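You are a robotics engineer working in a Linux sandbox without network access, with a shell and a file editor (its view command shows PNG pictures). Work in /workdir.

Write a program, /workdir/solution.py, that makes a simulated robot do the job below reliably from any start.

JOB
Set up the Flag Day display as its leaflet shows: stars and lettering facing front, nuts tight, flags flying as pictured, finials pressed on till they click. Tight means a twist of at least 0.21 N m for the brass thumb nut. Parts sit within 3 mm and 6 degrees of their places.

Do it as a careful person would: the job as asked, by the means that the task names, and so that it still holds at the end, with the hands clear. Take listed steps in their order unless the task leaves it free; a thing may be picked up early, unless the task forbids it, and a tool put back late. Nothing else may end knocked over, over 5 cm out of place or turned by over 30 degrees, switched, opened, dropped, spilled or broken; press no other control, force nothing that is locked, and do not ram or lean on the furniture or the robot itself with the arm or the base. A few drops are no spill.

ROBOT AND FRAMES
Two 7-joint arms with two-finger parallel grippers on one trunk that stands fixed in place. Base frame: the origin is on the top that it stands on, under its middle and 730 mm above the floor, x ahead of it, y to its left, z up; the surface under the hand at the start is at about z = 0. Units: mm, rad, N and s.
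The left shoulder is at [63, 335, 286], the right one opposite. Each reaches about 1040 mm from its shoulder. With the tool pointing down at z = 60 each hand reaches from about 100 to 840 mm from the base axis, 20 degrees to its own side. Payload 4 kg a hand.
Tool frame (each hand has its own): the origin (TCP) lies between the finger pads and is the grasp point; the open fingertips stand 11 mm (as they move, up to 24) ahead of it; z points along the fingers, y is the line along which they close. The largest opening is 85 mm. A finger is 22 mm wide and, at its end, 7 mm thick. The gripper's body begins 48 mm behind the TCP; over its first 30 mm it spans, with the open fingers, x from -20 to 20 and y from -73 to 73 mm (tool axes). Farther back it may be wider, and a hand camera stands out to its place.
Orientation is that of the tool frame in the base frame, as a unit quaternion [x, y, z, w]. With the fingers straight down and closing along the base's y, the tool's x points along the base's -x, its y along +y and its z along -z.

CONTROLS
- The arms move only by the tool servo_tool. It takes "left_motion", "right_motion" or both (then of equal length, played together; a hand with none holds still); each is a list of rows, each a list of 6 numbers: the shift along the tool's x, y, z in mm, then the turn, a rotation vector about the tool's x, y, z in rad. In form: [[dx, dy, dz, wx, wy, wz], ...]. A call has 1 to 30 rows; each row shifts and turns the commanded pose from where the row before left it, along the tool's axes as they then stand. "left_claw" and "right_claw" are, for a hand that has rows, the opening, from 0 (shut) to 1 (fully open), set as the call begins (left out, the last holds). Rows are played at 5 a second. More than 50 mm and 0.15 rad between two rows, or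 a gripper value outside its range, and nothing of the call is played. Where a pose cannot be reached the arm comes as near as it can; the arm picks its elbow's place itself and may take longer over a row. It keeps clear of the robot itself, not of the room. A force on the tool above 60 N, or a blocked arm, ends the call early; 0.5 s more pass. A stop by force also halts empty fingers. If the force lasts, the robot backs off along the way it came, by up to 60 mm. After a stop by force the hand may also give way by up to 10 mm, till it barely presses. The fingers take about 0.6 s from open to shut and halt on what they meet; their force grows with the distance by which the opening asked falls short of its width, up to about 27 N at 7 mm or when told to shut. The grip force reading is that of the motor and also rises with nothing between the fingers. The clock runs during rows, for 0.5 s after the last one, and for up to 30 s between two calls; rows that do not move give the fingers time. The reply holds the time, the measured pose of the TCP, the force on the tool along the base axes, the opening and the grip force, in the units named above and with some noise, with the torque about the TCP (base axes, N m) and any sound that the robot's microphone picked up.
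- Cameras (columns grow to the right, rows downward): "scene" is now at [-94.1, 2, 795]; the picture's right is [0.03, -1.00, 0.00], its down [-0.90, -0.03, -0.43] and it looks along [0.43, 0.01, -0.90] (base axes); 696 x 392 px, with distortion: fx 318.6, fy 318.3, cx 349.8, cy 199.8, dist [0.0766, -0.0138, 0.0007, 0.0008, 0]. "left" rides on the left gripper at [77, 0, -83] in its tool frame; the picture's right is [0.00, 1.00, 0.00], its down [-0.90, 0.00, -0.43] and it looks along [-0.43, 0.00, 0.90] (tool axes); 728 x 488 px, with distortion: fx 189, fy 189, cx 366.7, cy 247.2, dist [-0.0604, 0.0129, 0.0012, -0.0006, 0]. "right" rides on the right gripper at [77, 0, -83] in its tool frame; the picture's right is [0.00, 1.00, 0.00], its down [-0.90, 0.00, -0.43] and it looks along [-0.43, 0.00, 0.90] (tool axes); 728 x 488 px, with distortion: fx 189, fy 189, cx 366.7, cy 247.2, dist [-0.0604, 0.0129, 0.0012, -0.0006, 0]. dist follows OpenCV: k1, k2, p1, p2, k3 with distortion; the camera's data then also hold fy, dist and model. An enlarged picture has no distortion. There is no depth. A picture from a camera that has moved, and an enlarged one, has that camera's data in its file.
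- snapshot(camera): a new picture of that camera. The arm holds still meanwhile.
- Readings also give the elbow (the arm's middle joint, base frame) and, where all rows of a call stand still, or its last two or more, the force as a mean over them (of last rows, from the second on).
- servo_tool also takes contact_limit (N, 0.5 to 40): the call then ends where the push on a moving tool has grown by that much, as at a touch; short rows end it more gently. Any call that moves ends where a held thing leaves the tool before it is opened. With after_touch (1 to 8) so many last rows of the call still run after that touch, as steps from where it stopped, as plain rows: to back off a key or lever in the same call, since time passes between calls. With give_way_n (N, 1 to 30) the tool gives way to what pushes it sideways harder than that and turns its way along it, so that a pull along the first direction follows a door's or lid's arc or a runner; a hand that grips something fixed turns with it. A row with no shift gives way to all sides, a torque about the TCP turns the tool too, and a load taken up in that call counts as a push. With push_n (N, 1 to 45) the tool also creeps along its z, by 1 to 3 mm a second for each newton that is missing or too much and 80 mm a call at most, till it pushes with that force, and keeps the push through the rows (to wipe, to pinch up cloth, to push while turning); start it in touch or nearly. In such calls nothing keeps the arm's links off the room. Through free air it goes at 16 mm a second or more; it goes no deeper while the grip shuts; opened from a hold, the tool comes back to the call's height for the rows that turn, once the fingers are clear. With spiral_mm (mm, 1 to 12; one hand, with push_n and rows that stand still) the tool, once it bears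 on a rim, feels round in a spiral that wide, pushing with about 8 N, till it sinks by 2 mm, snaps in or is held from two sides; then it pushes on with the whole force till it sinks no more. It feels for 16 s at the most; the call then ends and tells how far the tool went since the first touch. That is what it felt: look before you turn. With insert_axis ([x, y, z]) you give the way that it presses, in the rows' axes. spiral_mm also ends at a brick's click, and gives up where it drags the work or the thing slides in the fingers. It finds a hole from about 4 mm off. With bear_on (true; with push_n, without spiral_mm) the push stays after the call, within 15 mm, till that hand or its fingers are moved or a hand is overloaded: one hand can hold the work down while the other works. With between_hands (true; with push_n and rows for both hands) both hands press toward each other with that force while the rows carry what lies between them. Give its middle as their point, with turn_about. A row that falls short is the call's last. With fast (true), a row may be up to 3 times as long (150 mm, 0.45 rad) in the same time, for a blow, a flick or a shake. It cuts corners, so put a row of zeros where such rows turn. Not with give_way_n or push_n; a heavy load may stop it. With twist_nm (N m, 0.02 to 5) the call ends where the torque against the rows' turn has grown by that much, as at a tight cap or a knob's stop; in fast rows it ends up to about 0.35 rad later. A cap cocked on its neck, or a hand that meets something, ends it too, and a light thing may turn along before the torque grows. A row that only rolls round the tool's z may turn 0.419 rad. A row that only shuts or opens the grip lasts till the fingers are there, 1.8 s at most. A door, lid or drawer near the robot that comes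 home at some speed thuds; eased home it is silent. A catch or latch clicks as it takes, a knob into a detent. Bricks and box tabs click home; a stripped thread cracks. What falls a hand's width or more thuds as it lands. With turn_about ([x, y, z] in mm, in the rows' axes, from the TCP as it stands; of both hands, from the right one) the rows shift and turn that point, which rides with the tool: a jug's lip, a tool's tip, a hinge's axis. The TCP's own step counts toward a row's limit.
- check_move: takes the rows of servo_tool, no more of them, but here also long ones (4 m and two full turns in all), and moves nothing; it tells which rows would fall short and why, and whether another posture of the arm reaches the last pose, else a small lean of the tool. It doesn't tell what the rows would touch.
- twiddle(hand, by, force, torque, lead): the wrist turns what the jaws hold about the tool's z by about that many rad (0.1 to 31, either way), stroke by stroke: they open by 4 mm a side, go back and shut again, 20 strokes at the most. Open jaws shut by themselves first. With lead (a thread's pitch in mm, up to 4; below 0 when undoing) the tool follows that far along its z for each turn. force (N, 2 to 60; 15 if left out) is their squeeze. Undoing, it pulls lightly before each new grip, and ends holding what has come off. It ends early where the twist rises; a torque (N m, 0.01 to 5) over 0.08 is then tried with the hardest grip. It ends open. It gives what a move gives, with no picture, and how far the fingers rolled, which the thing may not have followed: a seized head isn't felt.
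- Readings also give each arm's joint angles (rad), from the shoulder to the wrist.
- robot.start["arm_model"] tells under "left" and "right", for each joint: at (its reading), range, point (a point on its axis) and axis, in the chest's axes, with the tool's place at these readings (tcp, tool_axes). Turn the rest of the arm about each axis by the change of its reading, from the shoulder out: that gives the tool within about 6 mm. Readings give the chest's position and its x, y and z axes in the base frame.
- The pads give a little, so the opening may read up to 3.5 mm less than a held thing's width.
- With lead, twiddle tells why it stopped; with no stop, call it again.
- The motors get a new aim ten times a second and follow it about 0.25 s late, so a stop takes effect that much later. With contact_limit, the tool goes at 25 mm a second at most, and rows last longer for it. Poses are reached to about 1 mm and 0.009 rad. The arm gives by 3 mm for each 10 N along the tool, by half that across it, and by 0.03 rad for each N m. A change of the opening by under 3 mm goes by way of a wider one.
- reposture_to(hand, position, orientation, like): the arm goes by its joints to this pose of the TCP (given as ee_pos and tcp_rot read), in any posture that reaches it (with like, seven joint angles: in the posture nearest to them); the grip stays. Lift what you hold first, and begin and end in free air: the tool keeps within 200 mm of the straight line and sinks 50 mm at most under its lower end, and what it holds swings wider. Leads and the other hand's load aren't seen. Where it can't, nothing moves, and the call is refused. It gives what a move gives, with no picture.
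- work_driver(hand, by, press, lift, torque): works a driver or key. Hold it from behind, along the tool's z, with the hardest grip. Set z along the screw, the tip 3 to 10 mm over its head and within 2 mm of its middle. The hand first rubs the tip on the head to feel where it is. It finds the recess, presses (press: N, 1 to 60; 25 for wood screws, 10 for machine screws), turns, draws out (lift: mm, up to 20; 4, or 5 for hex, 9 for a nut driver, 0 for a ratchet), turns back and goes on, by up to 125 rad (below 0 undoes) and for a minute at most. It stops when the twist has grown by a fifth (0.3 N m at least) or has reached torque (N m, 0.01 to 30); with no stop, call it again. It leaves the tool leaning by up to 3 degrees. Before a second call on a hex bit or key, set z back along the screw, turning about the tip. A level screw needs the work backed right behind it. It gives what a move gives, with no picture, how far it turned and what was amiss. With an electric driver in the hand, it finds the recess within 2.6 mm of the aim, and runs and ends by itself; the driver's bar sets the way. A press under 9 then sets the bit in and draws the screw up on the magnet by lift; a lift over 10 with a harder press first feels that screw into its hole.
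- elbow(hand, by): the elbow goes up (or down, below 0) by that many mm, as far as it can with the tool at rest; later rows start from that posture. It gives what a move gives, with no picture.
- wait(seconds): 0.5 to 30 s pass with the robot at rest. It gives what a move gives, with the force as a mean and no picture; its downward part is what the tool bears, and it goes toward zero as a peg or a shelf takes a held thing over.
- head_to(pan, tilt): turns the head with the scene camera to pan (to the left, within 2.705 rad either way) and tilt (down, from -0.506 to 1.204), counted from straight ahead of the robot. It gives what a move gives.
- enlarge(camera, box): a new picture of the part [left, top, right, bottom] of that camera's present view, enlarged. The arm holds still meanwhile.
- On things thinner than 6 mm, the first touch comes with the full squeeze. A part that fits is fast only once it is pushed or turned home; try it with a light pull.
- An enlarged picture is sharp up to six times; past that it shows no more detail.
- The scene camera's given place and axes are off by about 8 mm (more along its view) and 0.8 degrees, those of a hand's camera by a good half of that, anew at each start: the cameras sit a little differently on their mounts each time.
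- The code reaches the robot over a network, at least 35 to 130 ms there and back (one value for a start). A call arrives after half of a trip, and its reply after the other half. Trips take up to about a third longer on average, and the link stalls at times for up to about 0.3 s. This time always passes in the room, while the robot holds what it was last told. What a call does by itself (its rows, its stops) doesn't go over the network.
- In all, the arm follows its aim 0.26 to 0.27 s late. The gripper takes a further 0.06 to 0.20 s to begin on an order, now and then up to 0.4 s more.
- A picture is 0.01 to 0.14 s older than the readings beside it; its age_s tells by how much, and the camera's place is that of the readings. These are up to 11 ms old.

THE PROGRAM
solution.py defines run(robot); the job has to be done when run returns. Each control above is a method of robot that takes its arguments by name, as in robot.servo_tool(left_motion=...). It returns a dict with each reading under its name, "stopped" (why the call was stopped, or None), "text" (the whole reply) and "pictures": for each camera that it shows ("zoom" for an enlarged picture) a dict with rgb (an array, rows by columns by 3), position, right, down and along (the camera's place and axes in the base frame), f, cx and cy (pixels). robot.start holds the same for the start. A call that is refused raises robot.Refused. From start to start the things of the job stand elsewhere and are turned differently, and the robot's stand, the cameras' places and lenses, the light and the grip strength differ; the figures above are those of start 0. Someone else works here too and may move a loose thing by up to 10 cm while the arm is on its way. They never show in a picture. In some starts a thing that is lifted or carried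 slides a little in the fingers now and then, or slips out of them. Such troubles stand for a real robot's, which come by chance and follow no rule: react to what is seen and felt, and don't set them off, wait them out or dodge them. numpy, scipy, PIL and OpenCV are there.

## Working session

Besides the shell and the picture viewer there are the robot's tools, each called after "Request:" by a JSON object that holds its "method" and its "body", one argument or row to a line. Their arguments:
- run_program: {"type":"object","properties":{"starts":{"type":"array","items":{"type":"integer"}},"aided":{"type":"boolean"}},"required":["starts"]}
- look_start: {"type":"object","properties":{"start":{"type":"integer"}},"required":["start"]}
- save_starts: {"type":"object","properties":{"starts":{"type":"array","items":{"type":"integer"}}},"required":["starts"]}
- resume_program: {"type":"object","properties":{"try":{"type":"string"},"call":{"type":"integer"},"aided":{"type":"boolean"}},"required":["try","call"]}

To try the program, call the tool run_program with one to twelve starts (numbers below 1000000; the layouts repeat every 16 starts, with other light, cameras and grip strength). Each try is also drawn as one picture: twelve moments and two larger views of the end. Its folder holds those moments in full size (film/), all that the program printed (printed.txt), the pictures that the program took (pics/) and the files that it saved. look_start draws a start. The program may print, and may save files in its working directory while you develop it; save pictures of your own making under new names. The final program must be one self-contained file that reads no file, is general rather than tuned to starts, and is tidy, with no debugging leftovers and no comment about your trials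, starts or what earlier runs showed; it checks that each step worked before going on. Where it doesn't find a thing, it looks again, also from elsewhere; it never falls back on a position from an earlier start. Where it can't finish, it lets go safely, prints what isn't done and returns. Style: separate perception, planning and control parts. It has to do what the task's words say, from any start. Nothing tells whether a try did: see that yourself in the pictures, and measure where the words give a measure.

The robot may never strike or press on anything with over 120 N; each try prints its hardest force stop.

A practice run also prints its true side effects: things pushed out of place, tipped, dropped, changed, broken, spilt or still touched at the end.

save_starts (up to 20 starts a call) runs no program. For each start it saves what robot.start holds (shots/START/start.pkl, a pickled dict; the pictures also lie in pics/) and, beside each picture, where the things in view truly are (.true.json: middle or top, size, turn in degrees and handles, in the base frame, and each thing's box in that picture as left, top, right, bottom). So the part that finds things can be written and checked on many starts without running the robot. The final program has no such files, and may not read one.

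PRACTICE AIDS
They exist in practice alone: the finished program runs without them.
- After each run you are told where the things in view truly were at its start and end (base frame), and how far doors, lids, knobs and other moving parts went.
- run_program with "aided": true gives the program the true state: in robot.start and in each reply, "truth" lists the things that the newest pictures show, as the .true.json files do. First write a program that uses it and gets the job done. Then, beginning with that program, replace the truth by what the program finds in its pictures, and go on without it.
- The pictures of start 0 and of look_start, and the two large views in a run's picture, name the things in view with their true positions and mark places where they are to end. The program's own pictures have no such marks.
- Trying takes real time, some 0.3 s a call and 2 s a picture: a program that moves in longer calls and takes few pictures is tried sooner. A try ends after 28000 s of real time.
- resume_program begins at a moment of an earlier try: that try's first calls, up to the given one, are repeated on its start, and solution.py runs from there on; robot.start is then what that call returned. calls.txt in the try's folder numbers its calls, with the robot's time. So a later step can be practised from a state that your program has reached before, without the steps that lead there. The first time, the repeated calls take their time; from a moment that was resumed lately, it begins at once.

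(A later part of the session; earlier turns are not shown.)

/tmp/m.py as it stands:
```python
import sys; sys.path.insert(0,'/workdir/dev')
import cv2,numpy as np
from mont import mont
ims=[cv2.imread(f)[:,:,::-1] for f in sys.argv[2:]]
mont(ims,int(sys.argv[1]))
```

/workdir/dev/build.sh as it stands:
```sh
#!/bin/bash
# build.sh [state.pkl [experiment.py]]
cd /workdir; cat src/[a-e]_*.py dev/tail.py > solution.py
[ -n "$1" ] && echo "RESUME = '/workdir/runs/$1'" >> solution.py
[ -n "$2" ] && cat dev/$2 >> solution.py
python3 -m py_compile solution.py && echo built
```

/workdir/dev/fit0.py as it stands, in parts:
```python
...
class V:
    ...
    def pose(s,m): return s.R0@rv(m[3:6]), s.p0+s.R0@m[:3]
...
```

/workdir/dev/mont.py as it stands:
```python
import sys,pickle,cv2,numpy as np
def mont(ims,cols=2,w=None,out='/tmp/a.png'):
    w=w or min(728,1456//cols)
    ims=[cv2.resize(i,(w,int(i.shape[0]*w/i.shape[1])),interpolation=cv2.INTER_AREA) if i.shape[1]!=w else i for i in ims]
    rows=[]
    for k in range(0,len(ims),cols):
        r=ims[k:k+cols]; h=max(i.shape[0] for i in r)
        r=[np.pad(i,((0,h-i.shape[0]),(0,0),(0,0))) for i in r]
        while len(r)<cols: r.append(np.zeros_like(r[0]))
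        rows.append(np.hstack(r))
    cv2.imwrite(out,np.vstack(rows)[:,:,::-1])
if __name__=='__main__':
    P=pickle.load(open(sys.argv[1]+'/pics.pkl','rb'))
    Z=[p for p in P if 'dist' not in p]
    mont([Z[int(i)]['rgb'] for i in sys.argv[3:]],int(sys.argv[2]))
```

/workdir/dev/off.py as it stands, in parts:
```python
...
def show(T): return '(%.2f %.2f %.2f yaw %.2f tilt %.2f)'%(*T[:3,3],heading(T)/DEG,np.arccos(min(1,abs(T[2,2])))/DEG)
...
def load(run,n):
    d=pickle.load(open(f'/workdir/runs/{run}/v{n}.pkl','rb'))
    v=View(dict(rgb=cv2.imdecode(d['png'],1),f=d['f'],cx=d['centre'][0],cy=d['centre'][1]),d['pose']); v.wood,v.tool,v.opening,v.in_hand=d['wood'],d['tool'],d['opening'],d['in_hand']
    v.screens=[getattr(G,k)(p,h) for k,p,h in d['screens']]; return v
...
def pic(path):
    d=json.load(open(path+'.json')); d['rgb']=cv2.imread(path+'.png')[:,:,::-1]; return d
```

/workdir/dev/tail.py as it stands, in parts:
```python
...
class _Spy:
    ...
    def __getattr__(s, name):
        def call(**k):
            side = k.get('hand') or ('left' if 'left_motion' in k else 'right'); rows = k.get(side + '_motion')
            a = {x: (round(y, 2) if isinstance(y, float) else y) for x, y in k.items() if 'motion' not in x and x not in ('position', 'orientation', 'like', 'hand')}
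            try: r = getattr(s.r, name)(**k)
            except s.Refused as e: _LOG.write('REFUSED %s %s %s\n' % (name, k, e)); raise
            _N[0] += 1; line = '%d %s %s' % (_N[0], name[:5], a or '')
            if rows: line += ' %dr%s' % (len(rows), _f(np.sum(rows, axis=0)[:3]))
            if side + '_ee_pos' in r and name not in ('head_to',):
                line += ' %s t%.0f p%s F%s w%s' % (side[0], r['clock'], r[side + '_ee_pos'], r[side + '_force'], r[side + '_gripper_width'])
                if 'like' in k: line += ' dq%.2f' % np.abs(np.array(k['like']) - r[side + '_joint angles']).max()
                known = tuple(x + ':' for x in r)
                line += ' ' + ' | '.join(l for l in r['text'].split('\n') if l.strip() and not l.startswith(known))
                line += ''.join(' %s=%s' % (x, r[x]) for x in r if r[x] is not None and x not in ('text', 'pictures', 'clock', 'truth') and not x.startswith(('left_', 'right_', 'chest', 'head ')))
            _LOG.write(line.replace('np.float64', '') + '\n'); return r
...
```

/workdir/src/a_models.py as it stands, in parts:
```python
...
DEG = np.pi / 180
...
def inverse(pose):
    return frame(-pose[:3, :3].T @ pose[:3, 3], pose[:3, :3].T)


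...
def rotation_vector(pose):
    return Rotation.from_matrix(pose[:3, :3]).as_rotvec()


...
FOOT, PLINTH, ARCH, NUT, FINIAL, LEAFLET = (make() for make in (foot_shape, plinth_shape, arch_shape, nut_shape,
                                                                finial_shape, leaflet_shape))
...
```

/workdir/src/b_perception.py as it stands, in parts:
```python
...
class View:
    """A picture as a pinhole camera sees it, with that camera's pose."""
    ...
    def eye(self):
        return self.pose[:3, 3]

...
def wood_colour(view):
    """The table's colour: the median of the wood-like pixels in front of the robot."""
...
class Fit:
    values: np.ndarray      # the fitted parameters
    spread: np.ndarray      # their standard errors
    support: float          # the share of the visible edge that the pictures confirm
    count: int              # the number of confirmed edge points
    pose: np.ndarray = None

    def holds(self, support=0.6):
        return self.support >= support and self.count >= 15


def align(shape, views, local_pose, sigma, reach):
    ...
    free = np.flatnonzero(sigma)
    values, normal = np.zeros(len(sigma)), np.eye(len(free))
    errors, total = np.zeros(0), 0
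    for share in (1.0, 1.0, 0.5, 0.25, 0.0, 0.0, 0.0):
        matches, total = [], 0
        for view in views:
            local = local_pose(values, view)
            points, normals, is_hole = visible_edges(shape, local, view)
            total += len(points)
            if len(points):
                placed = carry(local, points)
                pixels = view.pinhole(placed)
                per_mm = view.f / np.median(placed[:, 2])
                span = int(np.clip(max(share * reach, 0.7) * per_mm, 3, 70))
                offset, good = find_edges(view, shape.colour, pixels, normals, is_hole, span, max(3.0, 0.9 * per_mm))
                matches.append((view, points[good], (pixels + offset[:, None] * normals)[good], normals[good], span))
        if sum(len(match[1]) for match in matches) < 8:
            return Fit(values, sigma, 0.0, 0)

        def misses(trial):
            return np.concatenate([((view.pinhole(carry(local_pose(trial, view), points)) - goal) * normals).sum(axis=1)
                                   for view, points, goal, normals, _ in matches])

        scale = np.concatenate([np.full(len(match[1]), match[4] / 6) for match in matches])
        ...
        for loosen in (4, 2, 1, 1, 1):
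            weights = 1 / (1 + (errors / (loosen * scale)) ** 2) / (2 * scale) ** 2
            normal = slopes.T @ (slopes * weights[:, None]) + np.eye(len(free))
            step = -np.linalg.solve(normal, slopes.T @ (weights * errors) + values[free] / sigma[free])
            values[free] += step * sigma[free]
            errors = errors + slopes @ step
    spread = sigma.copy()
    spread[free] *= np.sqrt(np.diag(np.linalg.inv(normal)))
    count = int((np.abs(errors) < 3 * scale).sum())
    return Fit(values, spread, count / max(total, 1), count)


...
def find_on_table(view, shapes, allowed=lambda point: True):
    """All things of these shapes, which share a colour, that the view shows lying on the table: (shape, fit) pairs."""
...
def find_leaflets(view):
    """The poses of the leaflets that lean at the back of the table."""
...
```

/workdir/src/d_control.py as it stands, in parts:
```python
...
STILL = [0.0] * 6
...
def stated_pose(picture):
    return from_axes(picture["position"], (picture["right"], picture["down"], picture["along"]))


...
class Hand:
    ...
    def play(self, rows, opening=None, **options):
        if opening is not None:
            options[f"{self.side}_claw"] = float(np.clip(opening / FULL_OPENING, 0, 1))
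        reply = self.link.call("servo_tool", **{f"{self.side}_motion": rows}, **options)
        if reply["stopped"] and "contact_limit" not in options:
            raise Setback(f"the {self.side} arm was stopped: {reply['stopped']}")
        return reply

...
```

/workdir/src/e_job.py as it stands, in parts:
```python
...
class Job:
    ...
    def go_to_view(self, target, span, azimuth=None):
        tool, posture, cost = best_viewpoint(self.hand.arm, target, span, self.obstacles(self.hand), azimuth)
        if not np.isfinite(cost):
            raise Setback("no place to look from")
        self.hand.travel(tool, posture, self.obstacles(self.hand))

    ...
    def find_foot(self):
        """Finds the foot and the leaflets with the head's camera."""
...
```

View /tmp/a.png

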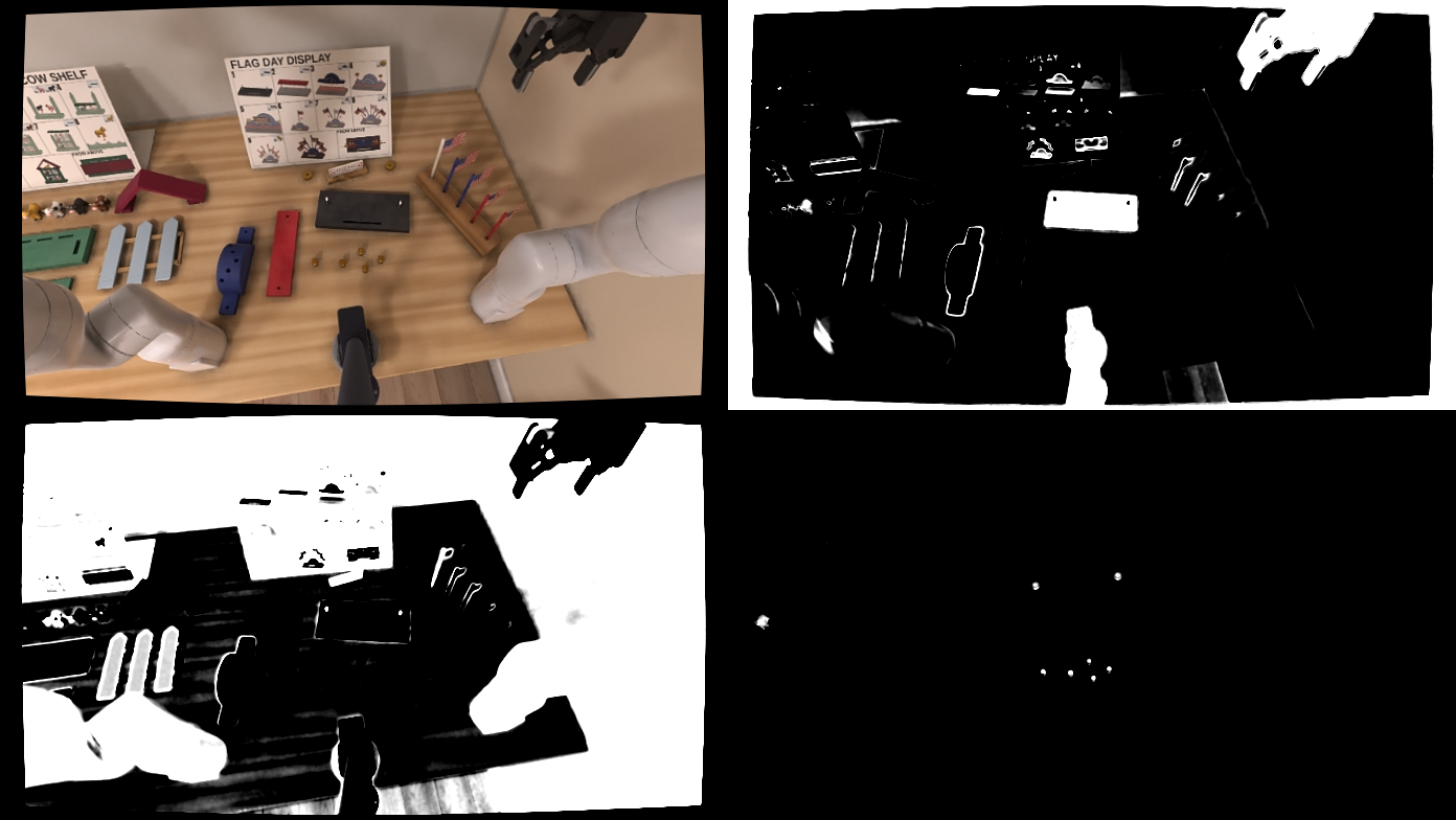

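```bash
cd /workdir && python3 - <<'E'
s=open('src/b_perception.py').read()
s=s.replace("""            total += len(points)
            if len(points):""","""            total += np.sum(~is_hole)
            if len(points):""")
s=s.replace("matches.append((view, points[good], (pixels + offset[:, None] * normals)[good], normals[good], span))","matches.append((view, points[good], (pixels + offset[:, None] * normals)[good], normals[good], span, is_hole[good]))")
s=s.replace("for view, points, goal, normals, _ in matches])","for view, points, goal, normals, *_ in matches])")
s=s.replace("count = int((np.abs(errors) < 3 * scale).sum())","count = int(((np.abs(errors) < 3 * scale) & ~np.concatenate([match[5] for match in matches])).sum())")
s=s.replace("the share of the visible edge that","the share of the visible outline that").replace("the number of confirmed edge points","the number of confirmed points on the outline")
open('src/b_perception.py','w').write(s)
E
cd dev; cat > t18.py <<'E'
from off import *
for n in ('007','009','011'):
  p=pic(f'/workdir/runs/011_start0/pics/{n}_scene')
  v=View(p,stated_pose(p)); v.wood=wood_colour(v); print(v.wood)
  print([show(x) for x in find_leaflets(v)])
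  print([(show(f.pose),f.support) for _,f in find_on_table(v,[FOOT])])
E
python3 t18.py; cd ..; dev/build.sh
```

```text
[145.51 106.66  74.36]
['(540.00 24.00 0.00 yaw -93.00 tilt 0.00)']
[('(356.13 -70.33 0.00 yaw 77.77 tilt 0.00)', np.float64(0.7346938775510204))]
[145.91 106.81  74.16]
['(540.00 32.00 0.00 yaw -93.00 tilt 0.00)', '(565.00 760.00 0.00 yaw -90.00 tilt 0.00)']
[('(355.52 -66.60 0.00 yaw 77.75 tilt 0.00)', np.float64(0.6923076923076923))]
[147.1  107.69  74.96]
['(540.00 24.00 0.00 yaw -93.00 tilt 0.00)']
[('(353.96 -74.78 0.00 yaw 77.88 tilt 0.00)', np.float64(0.7115384615384616))]
built
```

Request:
{"method": "run_program", "body": {
  "starts": [0]
}}

```text
start 0: the program ran to its end; ended at 24 s after 9 calls; force stops 0; side effects: none; picture: runs/012_start0/film.png
truly, at the start (base frame, mm): cast iron foot middle [348.0, -69.0, 27.0], turned -102.0 degrees; red plinth middle [265.0, 150.0, 6.0], turned -8.0 degrees; starred arch middle [235.0, 265.0, 32.0], turned 169.0 degrees; red-staffed tin flag middle [223.0, -399.0, 84.0], turned -66.0 degrees; blue-staffed tin flag middle [326.0, -353.0, 91.0], turned -66.0 degrees; white-staffed tin flag middle [428.0, -307.0, 99.0], turned -66.0 degrees; blue-staffed tin flag middle [377.0, -330.0, 91.0], turned -66.0 degrees; red-staffed tin flag middle [274.0, -376.0, 84.0], turned -66.0 degrees; flag day plaque middle [482.0, -39.0, 26.0], turned -79.0 degrees; gilt finial middle [220.0, 73.0, 17.0], turned -150.0 degrees; gilt finial middle [184.0, -49.0, 17.0], turned 157.0 degrees; gilt finial middle [206.0, 6.0, 17.0], turned 161.0 degrees; gilt finial middle [202.0, -91.0, 17.0], turned 179.0 degrees; gilt finial middle [230.0, -45.0, 17.0], turned -150.0 degrees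; brass thumb nut middle [490.0, 74.0, 7.0], turned -176.0 degrees; brass thumb nut middle [487.0, -169.0, 7.0], turned -169.0 degrees
truly, at the end (base frame, mm): cast iron foot middle [348.0, -69.0, 27.0], turned -102.0 degrees; red plinth middle [265.0, 150.0, 6.0], turned -8.0 degrees; starred arch middle [235.0, 265.0, 32.0], turned 169.0 degrees; red-staffed tin flag middle [223.0, -399.0, 84.0], turned -66.0 degrees; blue-staffed tin flag middle [326.0, -353.0, 91.0], turned -66.0 degrees; white-staffed tin flag middle [428.0, -307.0, 99.0], turned -66.0 degrees; blue-staffed tin flag middle [377.0, -330.0, 91.0], turned -66.0 degrees; red-staffed tin flag middle [274.0, -376.0, 84.0], turned -66.0 degrees; flag day plaque middle [482.0, -39.0, 26.0], turned -79.0 degrees; gilt finial middle [220.0, 73.0, 17.0], turned -150.0 degrees; gilt finial middle [184.0, -49.0, 17.0], turned 157.0 degrees; gilt finial middle [206.0, 6.0, 17.0], turned 161.0 degrees; gilt finial middle [202.0, -91.0, 17.0], turned 179.0 degrees; gilt finial middle [230.0, -45.0, 17.0], turned -150.0 degrees; brass thumb nut middle [490.0, 74.0, 7.0], turned -176.0 degrees; brass thumb nut middle [487.0, -169.0, 7.0], turned -169.0 degrees
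Not done: the foot is not in sight
```

```bash
cd /workdir && cat runs/012_start0/log.txt | cut -c1-260
```

```text
1 repos  l t8 p[209.8, 454.2, 483.0] F[0.7, 0.2, 0.1] w85.3 dq0.04 
2 servo  3r[0.13, 26.86, -13.42] r t9 p[417.1, -441.5, 296.3] F[0.0, 0.7, 0.2] w85.1  right joints allow a turn about the tool's z of=[1.396, -5.934]
3 repos  r t18 p[255.0, -329.3, 483.2] F[0.2, 0.7, -0.4] w85.1 dq0.01 
4 head_ {'pan': -0.15, 'tilt': 1.05}
5 snaps {'camera': 'scene'}
6 head_ {'pan': 0.3, 'tilt': 1.05}
7 snaps {'camera': 'scene'}
8 head_ {'pan': -0.6, 'tilt': 1.05}
9 snaps {'camera': 'scene'}
END real 29 s
```

```bash
cd /workdir && sed -i 's/return (enter < leave) \& (leave > 0) \& (enter < 0.995)/return (0 < enter) \& (enter < leave) \& (enter < 0.995)/' src/a_models.py && cd dev && cat > t18.py <<'E'
from off import *
S=pickle.load(open('/workdir/shots/0/start.pkl','rb'))
class R:
    start=S; Refused=KeyError
    def head_to(s,**k): return {}
    def snapshot(s,**k): return {'pictures':{'scene':pic(f'/workdir/runs/011_start0/pics/007_scene')}}
j=Job(R())
for h in j.hands.values(): j.link.readings[h.side+'_joint angles']=h.arm.parked
j.find_foot(); print(show(j.room.foot.pose))
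E
python3 t18.py; cd ..; dev/build.sh
```

```text
(356.13 -70.33 0.00 yaw 77.77 tilt 0.00)
built
```

Request:
{"method": "run_program", "body": {
  "starts": [0]
}}

```text
start 0: the program ran to its end; ended at 147 s after 78 calls; force stops 0; side effects: fan arch is still touched; picture: runs/013_start0/film.png
truly, at the start (base frame, mm): cast iron foot middle [348.0, -69.0, 27.0], turned -102.0 degrees; red plinth middle [265.0, 150.0, 6.0], turned -8.0 degrees; starred arch middle [235.0, 265.0, 32.0], turned 169.0 degrees; red-staffed tin flag middle [223.0, -399.0, 84.0], turned -66.0 degrees; blue-staffed tin flag middle [326.0, -353.0, 91.0], turned -66.0 degrees; white-staffed tin flag middle [428.0, -307.0, 99.0], turned -66.0 degrees; blue-staffed tin flag middle [377.0, -330.0, 91.0], turned -66.0 degrees; red-staffed tin flag middle [274.0, -376.0, 84.0], turned -66.0 degrees; flag day plaque middle [482.0, -39.0, 26.0], turned -79.0 degrees; gilt finial middle [220.0, 73.0, 17.0], turned -150.0 degrees; gilt finial middle [184.0, -49.0, 17.0], turned 157.0 degrees; gilt finial middle [206.0, 6.0, 17.0], turned 161.0 degrees; gilt finial middle [202.0, -91.0, 17.0], turned 179.0 degrees; gilt finial middle [230.0, -45.0, 17.0], turned -150.0 degrees; brass thumb nut middle [490.0, 74.0, 7.0], turned -176.0 degrees; brass thumb nut middle [487.0, -169.0, 7.0], turned -169.0 degrees
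truly, at the end (base frame, mm): cast iron foot middle [348.0, -69.0, 27.0], turned -102.0 degrees; red plinth middle [348.0, -123.0, 50.0], turned 78.0 degrees; starred arch middle [493.0, 78.0, 47.0], turned -138.0 degrees; red-staffed tin flag middle [223.0, -399.0, 84.0], turned -66.0 degrees; blue-staffed tin flag middle [326.0, -353.0, 91.0], turned -66.0 degrees; white-staffed tin flag middle [428.0, -307.0, 99.0], turned -66.0 degrees; blue-staffed tin flag middle [377.0, -330.0, 91.0], turned -66.0 degrees; red-staffed tin flag middle [274.0, -376.0, 84.0], turned -66.0 degrees; flag day plaque middle [485.0, -38.0, 26.0], turned -79.0 degrees; gilt finial middle [220.0, 73.0, 17.0], turned -150.0 degrees; gilt finial middle [184.0, -49.0, 17.0], turned 157.0 degrees; gilt finial middle [206.0, 6.0, 17.0], turned 161.0 degrees; gilt finial middle [202.0, -91.0, 17.0], turned 179.0 degrees; gilt finial middle [230.0, -45.0, 17.0], turned -150.0 degrees; brass thumb nut middle [491.0, 75.0, 8.0], turned -177.0 degrees; brass thumb nut middle [487.0, -169.0, 7.0], turned -169.0 degrees
Not done: the part for the left nut is not where it was
```

```bash
cd /workdir && sed -i "s/if r\[x\] is not None and x not in ('text', 'pictures', 'clock', 'truth')/if r[x] is not None and 'joints allow' not in x and x not in ('text', 'pictures', 'clock', 'truth')/" dev/tail.py; sed "s/right joints allow.*//" runs/013_start0/log.txt | cut -c1-260
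```

```text
1 repos  l t8 p[209.5, 454.4, 483.2] F[0.7, 0.2, 0.1] w85.3 dq0.05 
2 servo  3r[0.13, 26.86, -13.42] r t9 p[416.5, -442.0, 296.6] F[-0.7, -0.5, 0.5] w85.1  
3 repos  r t18 p[254.2, -328.7, 483.9] F[-0.1, -0.3, 0.0] w85.1 dq0.02 
4 head_ {'pan': -0.15, 'tilt': 1.05}
5 snaps {'camera': 'scene'}
6 repos  r t24 p[355.6, -125.3, 176.3] F[-0.8, 0.5, 0.0] w85.1 dq0.02 
7 snaps {'camera': 'right'}
* view 7
8 enlar {'camera': 'right', 'box': [170, 0, 598, 286]}
* view 8
9 repos  r t30 p[301.0, -145.6, 177.1] F[-0.1, -0.1, 0.7] w85.1 dq0.03 
10 enlar {'camera': 'right', 'box': [167, 67, 448, 256]}
* view 10
11 repos  r t32 p[300.4, 5.1, 177.0] F[0.2, 0.2, -0.3] w85.1 dq0.04 
12 enlar {'camera': 'right', 'box': [286, 62, 574, 255]}
* view 12
13 repos  r t37 p[355.7, -15.7, 176.8] F[0.1, -0.3, 0.4] w85.1 dq0.04 
14 enlar {'camera': 'right', 'box': [170, 0, 597, 286]}
* view 14
15 repos  r t45 p[409.8, -96.4, 247.0] F[0.2, 0.9, -0.6] w85.1 dq0.02 
16 enlar {'camera': 'right', 'box': [158, 0, 585, 286]}
* view 16
17 repos  r t48 p[189.4, -116.3, 246.8] F[0.0, 0.8, 0.1] w85.1 dq0.12 
18 enlar {'camera': 'right', 'box': [137, 0, 564, 286]}
* view 18
19 repos  r t52 p[279.3, 133.9, 246.7] F[0.1, -0.6, 0.3] w85.1 dq0.01 
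20 enlar {'camera': 'right', 'box': [138, 0, 565, 286]}
* view 20
21 repos  r t56 p[422.1, -269.2, 317.2] F[0.1, -0.4, 0.3] w85.1 dq0.05 
22 enlar {'camera': 'right', 'box': [229, 118, 600, 367]}
* view 22
23 repos  r t58 p[169.8, -295.9, 317.0] F[0.0, -0.9, -0.1] w85.1 dq0.01 
24 enlar {'camera': 'right', 'box': [230, 0, 728, 333]}
* view 24
* staff white <414.85 -270.43 10.05 | 1.12 1.43 -65.99> 0.81 73 0.77
* staff blue <363.11 -293.94 10.04 | 0.89 1.50 -65.99> 0.76 57 0.86
* staff blue <310.78 -317.58 10.03 | 0.32 1.47 -66.00> 0.77 50 0.94
* staff blue <278.96 -326.00 10.05 | -0.02 1.83 -65.00> 0.48 30 0.25
* staff blue <330.33 -336.56 10.02 | 0.06 1.11 -78.00> 0.40 28 0.27
* staff red <259.15 -343.00 10.00 | -0.10 0.59 -65.00> 0.61 35 0.37
* staff red <206.87 -356.45 10.26 | 0.42 4.35 -67.98> 0.52 32 0.19
* foot <347.34 -68.48 -0.00 | 0.00 0.00 -102.50> 0.00
* leaflet <540.00 24.00 0.00 | 0.00 0.00 -93.00> 0.00
* nut <490.77 75.00 0.00 | 0.00 0.00 11.73> 20
* finial <221.02 73.23 0.00 | 0.00 0.00 0.00> 29
* finial <207.15 5.84 0.00 | 0.00 0.00 0.00> 29
* nut <487.82 -169.00 0.00 | 0.00 0.00 5.25> 22
* finial <230.32 -44.46 0.00 | 0.00 0.00 0.00> 39
* finial <183.79 -48.30 0.00 | 0.00 0.00 0.00> 36
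* finial <201.69 -91.01 0.00 | 0.00 0.00 0.00> 35
* plaque <478.04 -38.13 5.00 | 0.00 0.00 -79.22> 65
* plinth <264.95 150.94 0.00 | 0.00 0.00 171.46> 106
* arch <235.04 265.32 -0.00 | 0.00 0.00 168.83> 105
* white flag <414.85 -270.43 10.05 | 1.12 1.43 -65.99> 73
* blue flag <363.11 -293.94 10.04 | 0.89 1.50 -65.99> 57
* blue flag <310.78 -317.58 10.03 | 0.32 1.47 -66.00> 50
# checkpoint 24
* plan plinth right 0.34 <-4.97 0.00 22.88 | 180.00 15.00 180.00>
25 servo {'right_claw': 0.82} 2r[0.0, 0.0, 0.0] r t62 p[170.2, -296.0, 317.0] F[-0.3, 0.2, -0.3] w70.0  
26 repos  r t67 p[284.0, 148.3, 75.8] F[-0.4, -0.9, 0.5] w70.0 dq0.01 
27 enlar {'camera': 'right', 'box': [167, 73, 544, 326]}
* view 27
* pick plinth <264.95 150.94 0.00 | 0.00 0.00 171.46> fit[sup 0.50 n 92 v [-21.31   8.87   0.  ] mr [0.  0.  5.5] sd [0.24 0.08 0.  ]] @o001
28 servo {'contact_limit': 6.0} 13r[-21.98, -5.45, 59.64] r t70 p[247.5, 158.5, 24.7] F[-0.4, 0.7, 0.2] w70.0  
29 servo  2r[1.39, -0.74, 1.52] r t71 p[249.2, 158.2, 23.2] F[0.4, 0.5, -0.5] w70.0  
30 servo  2r[-0.66, -0.8, 0.51] r t72 p[247.9, 159.3, 22.8] F[-0.1, 0.3, 0.2] w70.6  
31 servo  2r[0.63, 0.11, -0.25] r t73 p[249.1, 159.2, 22.7] F[0.2, -0.2, 0.3] w70.6  
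32 servo {'right_claw': 0.0} 3r[0.0, 0.0, 0.0] r t75 p[248.8, 159.5, 22.8] F[0.0, 0.5, 0.6] w58.0  
* gripped <0.20 -0.43 0.02 | -0.07 -0.20 -0.12>
33 servo  3r[-3.15, 0.01, -11.58] r t76 p[249.3, 158.7, 34.3] F[0.7, -0.1, -0.3] w58.0  
34 servo  3r[-15.6, 0.07, -57.93] r t78 p[248.9, 159.6, 95.9] F[-0.2, -0.2, -0.1] w58.0  
35 repos  r t83 p[360.3, -66.4, 126.9] F[0.2, 0.0, -0.9] w58.0 dq0.03 
36 servo  3r[7.98, -0.23, 28.94] r t84 p[359.9, -67.6, 96.8] F[-0.1, -0.4, -0.7] w58.0  
37 enlar {'camera': 'right', 'box': [82, 6, 614, 363]}
* view 37
* in hand fit[sup 0.52 n 109 v [-1.58 -0.01  0.59] mr [6.5 6.5 6.3] sd [0.15 0.11 0.16]] @o002
38 enlar {'camera': 'right', 'box': [103, 18, 567, 329]}
* view 38
* base fit[sup 0.99 n 121 v [0.39 0.23 0.  ] mr [0.  0.  0.2] sd [0.03 0.09 0.  ]] @o003
# checkpoint 38
39 servo  3r[6.98, 0.09, 15.53] r t86 p[360.1, -63.4, 80.6] F[-0.6, -0.2, -0.7] w58.0  
40 servo  2r[-1.17, 0.79, 0.95] r t87 p[361.4, -64.8, 80.1] F[0.5, 0.1, -0.1] w58.0  
41 servo  2r[-0.25, -0.78, 0.17] r t88 p[360.9, -65.0, 80.6] F[-0.1, 0.9, -1.0] w58.0  
42 servo  2r[0.17, -0.33, 0.57] r t89 p[359.8, -64.6, 79.3] F[-0.6, 0.7, -1.6] w58.0  
43 servo  2r[-0.33, 0.84, -0.63] r t90 p[360.7, -65.9, 79.1] F[-0.3, -0.1, -1.8] w58.0  
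44 servo {'contact_limit': 5.0} 21r[11.79, -0.35, 39.69] r t94 p[360.8, -64.3, 52.5] F[0.8, 0.2, 0.1] w58.0  stopped=stopped in row 15 (right hand): the force on the tool changed by as much as was asked; the commanded pose now lies on the row's line, as far al
* touch <-0.54 0.11 11.83 | 0.10 -0.28 -0.12>
45 servo {'contact_limit': 10.0} 6r[1.62, -0.04, 5.78] r t95 p[361.1, -64.1, 52.4] F[-0.4, -0.5, 1.1] w58.0  stopped=stopped in row 5 (right hand): the force on the tool changed by as much as was asked; the commanded pose now lies on the row's line, as far alo
* pressed <-0.89 0.24 11.71 | -0.16 -0.06 -0.23>
46 servo {'right_claw': 0.73} 2r[0.0, 0.0, 0.0] r t97 p[361.8, -63.8, 52.5] F[0.6, 0.0, -0.1] w62.4  
47 servo  6r[-12.06, 0.48, -43.35] r t98 p[362.3, -62.6, 96.0] F[0.4, 0.1, 0.4] w62.4  
# checkpoint 47
* plan arch right 0.06 <-0.00 0.00 42.00 | 180.00 0.00 180.00>
48 servo {'right_claw': 0.78} 2r[0.0, 0.0, 0.0] r t100 p[362.3, -62.7, 95.8] F[0.1, -0.7, -0.2] w66.4  
49 repos  r t106 p[234.6, 264.7, 126.5] F[0.0, -0.2, -0.4] w66.4 dq0.03 
50 servo  2r[0.24, -0.81, 29.5] r t107 p[234.0, 266.0, 96.0] F[-0.4, 0.0, -0.5] w66.4  
51 enlar {'camera': 'right', 'box': [172, 92, 543, 341]}
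* view 51
* pick arch <235.04 265.32 -0.00 | 0.00 0.00 168.83> fit[sup 0.99 n 193 v [-0.48 -0.67  0.  ] mr [ 0.   0.  -0.8] sd [0.05 0.04 0.  ]] @o004
52 servo {'contact_limit': 6.0} 11r[0.95, 1.37, 52.99] r t110 p[236.6, 265.6, 44.0] F[-0.1, 0.4, 0.1] w66.4  
53 servo  2r[-1.81, 1.33, 1.99] r t111 p[234.3, 264.2, 42.3] F[0.7, 0.9, -0.1] w66.4  
54 servo  2r[0.17, -0.5, 0.3] r t112 p[234.4, 265.1, 41.5] F[-0.2, -0.8, -0.3] w66.4  
55 servo  2r[0.25, 0.41, -0.5] r t113 p[234.3, 264.9, 42.9] F[-0.5, 0.1, -0.2] w66.4  
56 servo  2r[0.31, 0.19, 0.9] r t114 p[234.7, 264.9, 42.4] F[0.2, 0.3, -0.2] w66.4  
57 servo  2r[-0.08, 0.27, 0.4] r t115 p[233.5, 263.9, 41.4] F[0.9, -0.2, -0.7] w66.4  
58 servo {'right_claw': 0.0} 3r[0.0, 0.0, 0.0] r t117 p[233.3, 263.9, 41.7] F[0.0, 0.2, 1.0] w53.9  
* gripped <-1.10 0.98 0.30 | -0.24 -0.09 0.15>
59 servo  3r[-0.02, 0.05, -12.0] r t119 p[234.5, 263.0, 52.6] F[0.3, -0.1, -1.2] w53.9  
60 servo  3r[29.67, -44.46, -27.22] r t120 p[273.1, 300.2, 80.8] F[-0.2, 0.8, -1.5] w53.9  
61 repos  r t127 p[358.9, -71.5, 145.7] F[0.0, 0.8, -1.6] w53.9 dq0.04 
62 servo  2r[-0.02, 0.3, 29.7] r t128 p[359.8, -71.6, 115.6] F[0.2, -0.5, -1.0] w53.9  
63 enlar {'camera': 'right', 'box': [99, 72, 603, 410]}
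* view 63
* in hand fit[sup 0.97 n 138 v [ 0.85  0.19 -1.24] mr [ 5.8 -5.3 -3.9] sd [0.07 0.12 0.15]] @o005
64 enlar {'camera': 'right', 'box': [153, 84, 533, 339]}
* view 64
* base fit[sup 0.99 n 72 v [-0.21 -0.1   0.  ] mr [ 0.   0.  -0.6] sd [0.08 0.16 0.  ]] @o006
# checkpoint 64
65 servo  3r[-0.69, -1.04, 17.85] r t130 p[359.4, -73.1, 101.6] F[1.0, -1.0, 6.6] w53.9  
66 servo  2r[0.81, -0.92, 3.85] r t131 p[359.5, -70.3, 96.7] F[2.0, 2.6, 2.1] w53.9  
67 servo  2r[-1.94, -0.37, -1.06] r t132 p[358.8, -70.6, 97.1] F[2.5, 5.9, -2.3] w53.9  
68 servo  2r[-1.49, 0.24, -0.67] r t133 p[358.1, -70.0, 98.0] F[3.6, 9.1, -4.2] w53.9  
69 servo  2r[-1.93, 1.05, 0.24] r t134 p[359.1, -70.3, 98.3] F[3.1, 9.9, -2.4] w53.9  
70 servo {'contact_limit': 5.0} 16r[-2.12, -0.1, 30.83] r t135 p[358.7, -70.5, 97.9] F[0.6, 2.3, -0.8] w53.9  stopped=stopped in row 3 (right hand): the force on the tool changed by as much as was asked; the commanded pose now lies on the row's line, as far al
* touch <-1.78 -0.46 27.45 | -0.15 0.29 0.24>
71 servo {'contact_limit': 10.0} 6r[-0.06, -0.02, 6.0] r t137 p[359.3, -70.0, 94.8] F[-0.4, 4.2, 4.9] w53.9  
* pressed <-2.64 0.11 24.36 | -0.02 0.63 0.24>
72 servo {'right_claw': 0.68} 2r[0.0, 0.0, 0.0] r t139 p[359.3, -69.9, 95.8] F[0.2, 0.7, 0.4] w58.3  
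73 servo  6r[0.48, 0.27, -45.0] r t141 p[359.6, -71.8, 135.4] F[-0.3, 1.1, -0.3] w58.3  
# checkpoint 73
* plan left nut right 0.06 <-0.00 0.00 26.80 | 180.00 0.00 180.00>
74 servo {'right_claw': 0.46} 2r[0.0, 0.0, 0.0] r t142 p[359.3, -71.8, 135.2] F[-0.3, -0.8, 0.4] w54.0  
75 servo  2r[0.52, 0.0, -30.0] r t144 p[359.7, -73.2, 165.7] F[-0.8, 0.0, -1.1] w54.0  
76 repos  r t146 p[491.2, 77.1, 91.9] F[-6.0, -3.4, 14.5] w54.0 dq0.02 
77 servo  2r[-1.81, 1.23, 10.09] r t147 p[493.0, 77.6, 83.8] F[-2.5, -0.2, 16.5] w54.0  
78 enlar {'camera': 'right', 'box': [299, 210, 421, 291]}
* view 78
* pick left nut <490.77 75.00 0.00 | 0.00 0.00 -138.27> fit[sup 0.00 n 0 v [0. 0. 0.] mr [0. 0. 0.] sd [30. 30.  0.]] @o007
END real 184 s
```

```bash
cd /workdir && python3 /tmp/m.py 2 runs/013_start0/o00{1,2,3,4,5,6}.jpg
```

```text
(no output)
```

View /tmp/a.png

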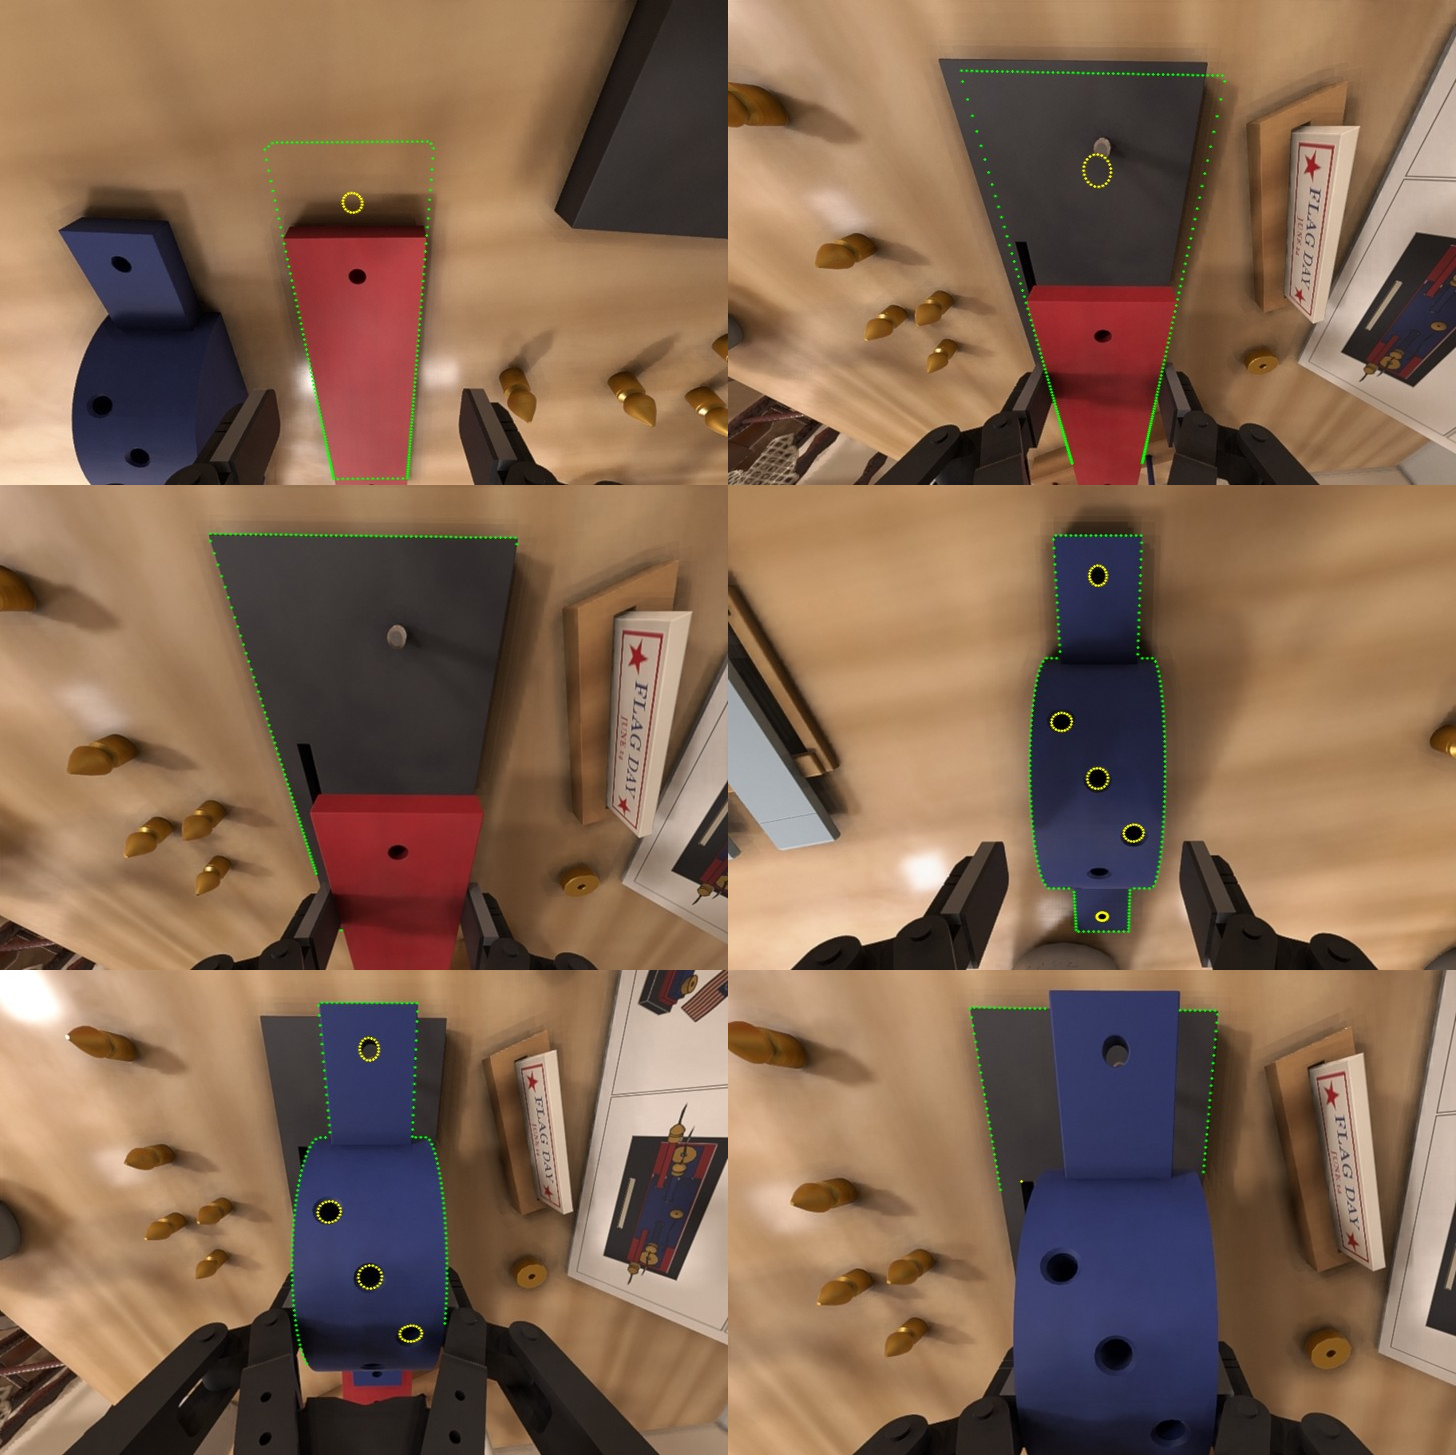

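```bash
cd /workdir && grep -n "^2[3-5]" runs/013_start0/calls.txt | cut -c1-150; cat > dev/x1.py <<'E'
def experiment(job, step, **extra):
    h = job.hand; out = {}
    job.go_to_view(job.room.foot.pose[:3, 3], 260, -90 * DEG)
    def seq(name, calls, **k):
        T0 = h.tool; res = []
        for rows in calls:
            h.play(rows, **k); D = inverse(T0) @ h.tool; res.append(np.r_[D[:3, 3], 1e3 * rotation_vector(D)])
        out[name] = np.array(res); _pickle.dump(out, open('x.pkl', 'wb'))
    e = np.eye(6)
    R = lambda v: [float(x) for x in v]
    seq('still', [[STILL]] * 4)
    for k in range(3): seq('step%d' % k, [[R(0.3 * e[k])]] * 8 + [[R(-0.3 * e[k])]] * 8)
    seq('updown', [[R(-10 * e[2]), R(10 * e[2]), STILL]] * 6)
    seq('down', [[R(2 * e[2])]] * 10)
    seq('downc', [[R(2 * e[2])]] * 10, contact_limit=5.0)
    seq('rot', [[R(0.002 * e[4])]] * 6 + [[R(-0.002 * e[4])]] * 6)
    seq('roll', [[R(0.002 * e[5])]] * 6 + [[R(-0.002 * e[5])]] * 6)
E
dev/build.sh 013_start0/state_24.pkl x1.py
```

```text
23:23 58.3 s reposture_to
24:24 58.4 s enlarge
25:25 62.1 s servo_tool
built
```

Request:
{"method": "resume_program", "body": {
  "try": "013_start0",
  "call": 24
}}

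```text
start 0: the program ran to its end; ended at 147 s after 103 calls; force stops 0; side effects: none; picture: runs/014_start0/film.png
truly, at the start (base frame, mm): cast iron foot middle [348.0, -69.0, 27.0], turned -102.0 degrees; red plinth middle [265.0, 150.0, 6.0], turned -8.0 degrees; starred arch middle [235.0, 265.0, 32.0], turned 169.0 degrees; red-staffed tin flag middle [223.0, -399.0, 84.0], turned -66.0 degrees; blue-staffed tin flag middle [326.0, -353.0, 91.0], turned -66.0 degrees; white-staffed tin flag middle [428.0, -307.0, 99.0], turned -66.0 degrees; blue-staffed tin flag middle [377.0, -330.0, 91.0], turned -66.0 degrees; red-staffed tin flag middle [274.0, -376.0, 84.0], turned -66.0 degrees; flag day plaque middle [482.0, -39.0, 26.0], turned -79.0 degrees; gilt finial middle [220.0, 73.0, 17.0], turned -150.0 degrees; gilt finial middle [184.0, -49.0, 17.0], turned 157.0 degrees; gilt finial middle [206.0, 6.0, 17.0], turned 161.0 degrees; gilt finial middle [202.0, -91.0, 17.0], turned 179.0 degrees; gilt finial middle [230.0, -45.0, 17.0], turned -150.0 degrees; brass thumb nut middle [490.0, 74.0, 7.0], turned -176.0 degrees; brass thumb nut middle [487.0, -169.0, 7.0], turned -169.0 degrees
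truly, at the end (base frame, mm): cast iron foot middle [348.0, -69.0, 27.0], turned -102.0 degrees; red plinth middle [265.0, 150.0, 6.0], turned -8.0 degrees; starred arch middle [235.0, 265.0, 32.0], turned 169.0 degrees; red-staffed tin flag middle [223.0, -399.0, 84.0], turned -66.0 degrees; blue-staffed tin flag middle [326.0, -353.0, 91.0], turned -66.0 degrees; white-staffed tin flag middle [428.0, -307.0, 99.0], turned -66.0 degrees; blue-staffed tin flag middle [377.0, -330.0, 91.0], turned -66.0 degrees; red-staffed tin flag middle [274.0, -376.0, 84.0], turned -66.0 degrees; flag day plaque middle [482.0, -39.0, 26.0], turned -79.0 degrees; gilt finial middle [220.0, 73.0, 17.0], turned -150.0 degrees; gilt finial middle [184.0, -49.0, 17.0], turned 157.0 degrees; gilt finial middle [206.0, 6.0, 17.0], turned 161.0 degrees; gilt finial middle [202.0, -91.0, 17.0], turned 179.0 degrees; gilt finial middle [230.0, -45.0, 17.0], turned -150.0 degrees; brass thumb nut middle [490.0, 74.0, 7.0], turned -176.0 degrees; brass thumb nut middle [487.0, -169.0, 7.0], turned -169.0 degrees
```

```bash
cd /workdir && ls runs | tail -2; d=$(ls -d runs/* | tail -1); tail -3 $d/log.txt; python3 -c "
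import pickle,numpy as np
np.set_printoptions(precision=1,suppress=True,linewidth=200)
for k,v in pickle.load(open('$d/x.pkl','rb')).items():
    print(k); print(v.T)
"
```

```text
013_start0
014_start0
126 servo  1r[0.0, 0.0, 0.0] r t146 p[347.2, -122.8, 136.9] F[0.3, -0.2, -1.0] w85.1 
127 servo  1r[0.0, 0.0, 0.0] r t147 p[347.2, -122.8, 136.9] F[0.3, -0.1, -0.1] w85.1 
END real 138 s
still
[[-0.2 -0.2 -0.2 -0.2]
 [-0.1 -0.  -0.1 -0. ]
 [ 0.  -0.1 -0.1 -0.1]
 [-0.  -1.4 -0.  -0. ]
 [ 0.  -1.4  0.   0. ]
 [ 1.4  1.4  1.4  1.4]]
step0
[[ 0.   0.9  0.9  2.   1.8  1.8  1.8  3.   2.2  1.4  0.3  0.4  0.4  0.4  0.8  0.7]
 [ 0.   1.4  1.4  1.4  1.3  1.3  1.3  1.4  0.7  0.8  0.6  0.6  0.6  0.6 -0.5 -0.4]
 [ 0.   1.3  1.1 -0.1 -0.  -0.  -0.  -0.  -0.2 -0.1 -0.1 -0.2 -0.1 -0.1 -0.1 -0.1]
 [ 0.   0.   0.  -1.4  0.   0.   0.  -1.4  0.   0.   0.  -1.4  0.   0.   0.   0. ]
 [ 0.   0.   0.  -1.4  0.   0.   0.  -1.4  0.   0.   0.  -1.4  0.   0.   0.   0. ]
 [ 0.   0.   0.   0.   0.   0.   0.   0.   0.   0.   0.   0.   0.   0.   0.   0. ]]
step1
[[ 0.  -0.3  0.6  0.5  0.5 -0.5 -0.7 -0.9 -0.8 -0.8 -0.8 -0.8 -0.6 -0.5 -0.2 -1.1]
 [ 0.   1.1  1.   1.   1.   2.1  3.1  3.1  3.1  3.   3.   3.   3.1  2.1  0.8  0.1]
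 [ 0.  -0.1  0.1  0.2  0.1  0.2 -0.   1.1 -0.   0.2  0.2  0.2 -0.7 -0.9 -0.7 -0.8]
 [ 0.   0.   0.   0.   0.   0.  -1.4  0.  -1.4  0.   0.   0.  -1.4  0.   0.  -1.4]
 [ 0.   0.   0.   0.   0.   0.  -1.4  0.  -1.4  0.   0.   0.  -1.4  0.   0.  -1.4]
 [ 0.   0.   0.   0.   0.   0.   0.   0.   0.   0.   0.   0.   0.   0.   0.   0. ]]
step2
[[ 0.4  0.8  0.4  0.5  0.5  0.5  0.6  0.6  0.6  0.6  0.6  0.3  1.5  1.4  1.4  1.4]
 [ 0.4  0.3  0.7  0.7  0.5  0.5  0.6  0.6  0.6  0.6  0.6  1.8  1.8  1.7  1.7  1.7]
 [ 0.3  1.1  1.5  1.4  2.7  2.5  3.7  3.5  3.6  3.6  3.6  2.8  1.4  1.5  1.5  1.5]
 [ 1.4  1.4  1.4  1.4  1.4  1.4  1.4  1.4  1.4  1.4  1.4  1.4  0.   1.4  1.4  1.4]
 [ 1.4  1.4  1.4  1.4  1.4  1.4  1.4  1.4  1.4  1.4  1.4  1.4  0.   1.4  1.4  1.4]
 [-0.  -1.4 -0.  -0.  -0.  -0.  -0.  -0.  -0.  -0.  -0.  -0.   0.  -0.  -0.  -0. ]]
updown
[[-1.1 -0.3  0.3 -0.   0.3 -1.8]
 [-0.3 -0.8 -1.2 -2.1 -0.7  0.1]
 [-0.7 -1.4 -0.5  0.  -0.8 -0.4]
 [ 0.   0.   0.   0.   0.   0. ]
 [ 0.   0.   0.   0.   0.   0. ]
 [ 0.   0.   0.   0.   0.   0. ]]
down
[[ 0.6  0.6  0.9  1.   0.8  1.8  0.8  1.1  0.8  0.9]
 [-0.6  0.  -0.6 -1.  -1.  -0.9 -0.8 -0.8 -1.1 -1.1]
 [ 2.6  3.6  6.1  8.1 10.2 11.3 14.2 15.9 17.9 20. ]
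 [ 0.   0.   0.   0.   0.   0.   0.  -1.4  0.   0. ]
 [ 0.   0.   0.   0.   0.   0.   0.  -1.4  0.   0. ]
 [ 0.   0.   0.   0.   0.   0.   0.   0.   0.   0. ]]
downc
[[-0.2 -1.2 -0.2 -0.1 -0.1  0.9  0.6  0.  -0.2 -0.3]
 [-0.2 -0.2 -0.1 -0.1 -0.1  0.1  1.2 -0.1 -0.3 -0.3]
 [ 1.7  4.7  6.6  7.8 10.2 12.2 14.2 16.3 17.5 18.6]
 [ 0.   0.   0.   0.   0.   0.   0.   0.   0.   0. ]
 [ 0.   0.   0.   0.   0.   0.   0.   0.   0.   0. ]
 [ 0.   0.   0.   0.   0.   0.   0.   0.   0.   0. ]]
rot
[[ 0.1  0.8 -0.1 -0.2 -0.1 -0.1 -0.2 -0.1 -0.1  0.1  0.1  0.8]
 [ 0.1  0.4  0.2 -0.1  0.  -0.2 -0.2  1.1  1.  -0.1 -0.1  0.2]
 [-0.1  1.1  1.1 -0.1 -0.1  1.4  1.3  1.1  1.1  1.3  1.2  1. ]
 [ 0.  -1.4 -2.8 -2.8 -2.8 -2.8 -2.8 -2.8 -2.8 -2.8 -2.8  0. ]
 [ 0.   7.1  8.5  8.5  8.5  8.5  8.5  8.5  8.5  8.5  8.5  0. ]
 [ 0.   1.4  1.4  1.4  1.4  1.4  1.4  1.4  1.4  1.4  1.4  1.4]]
roll
[[-0.  -0.  -0.4  0.5 -0.2 -0.1  1.   0.9  0.3  0.3  0.3  0.3]
 [-0.1 -0.2  1.   0.9  0.4  0.5  0.8  0.8  0.1  0.1  0.1  0.1]
 [-0.9 -0.9  0.1  0.1  0.3  0.2  0.2  0.3  0.2  0.5  0.4  0.4]
 [ 0.   0.   0.   0.   0.   0.   0.   0.   0.   0.   0.   0. ]
 [ 0.   0.   0.   0.   0.   0.   0.   0.   0.   0.   0.   0. ]
 [ 0.   0.   0.   8.5  8.5  8.5  8.5  8.5  8.5  0.   0.   0. ]]
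```

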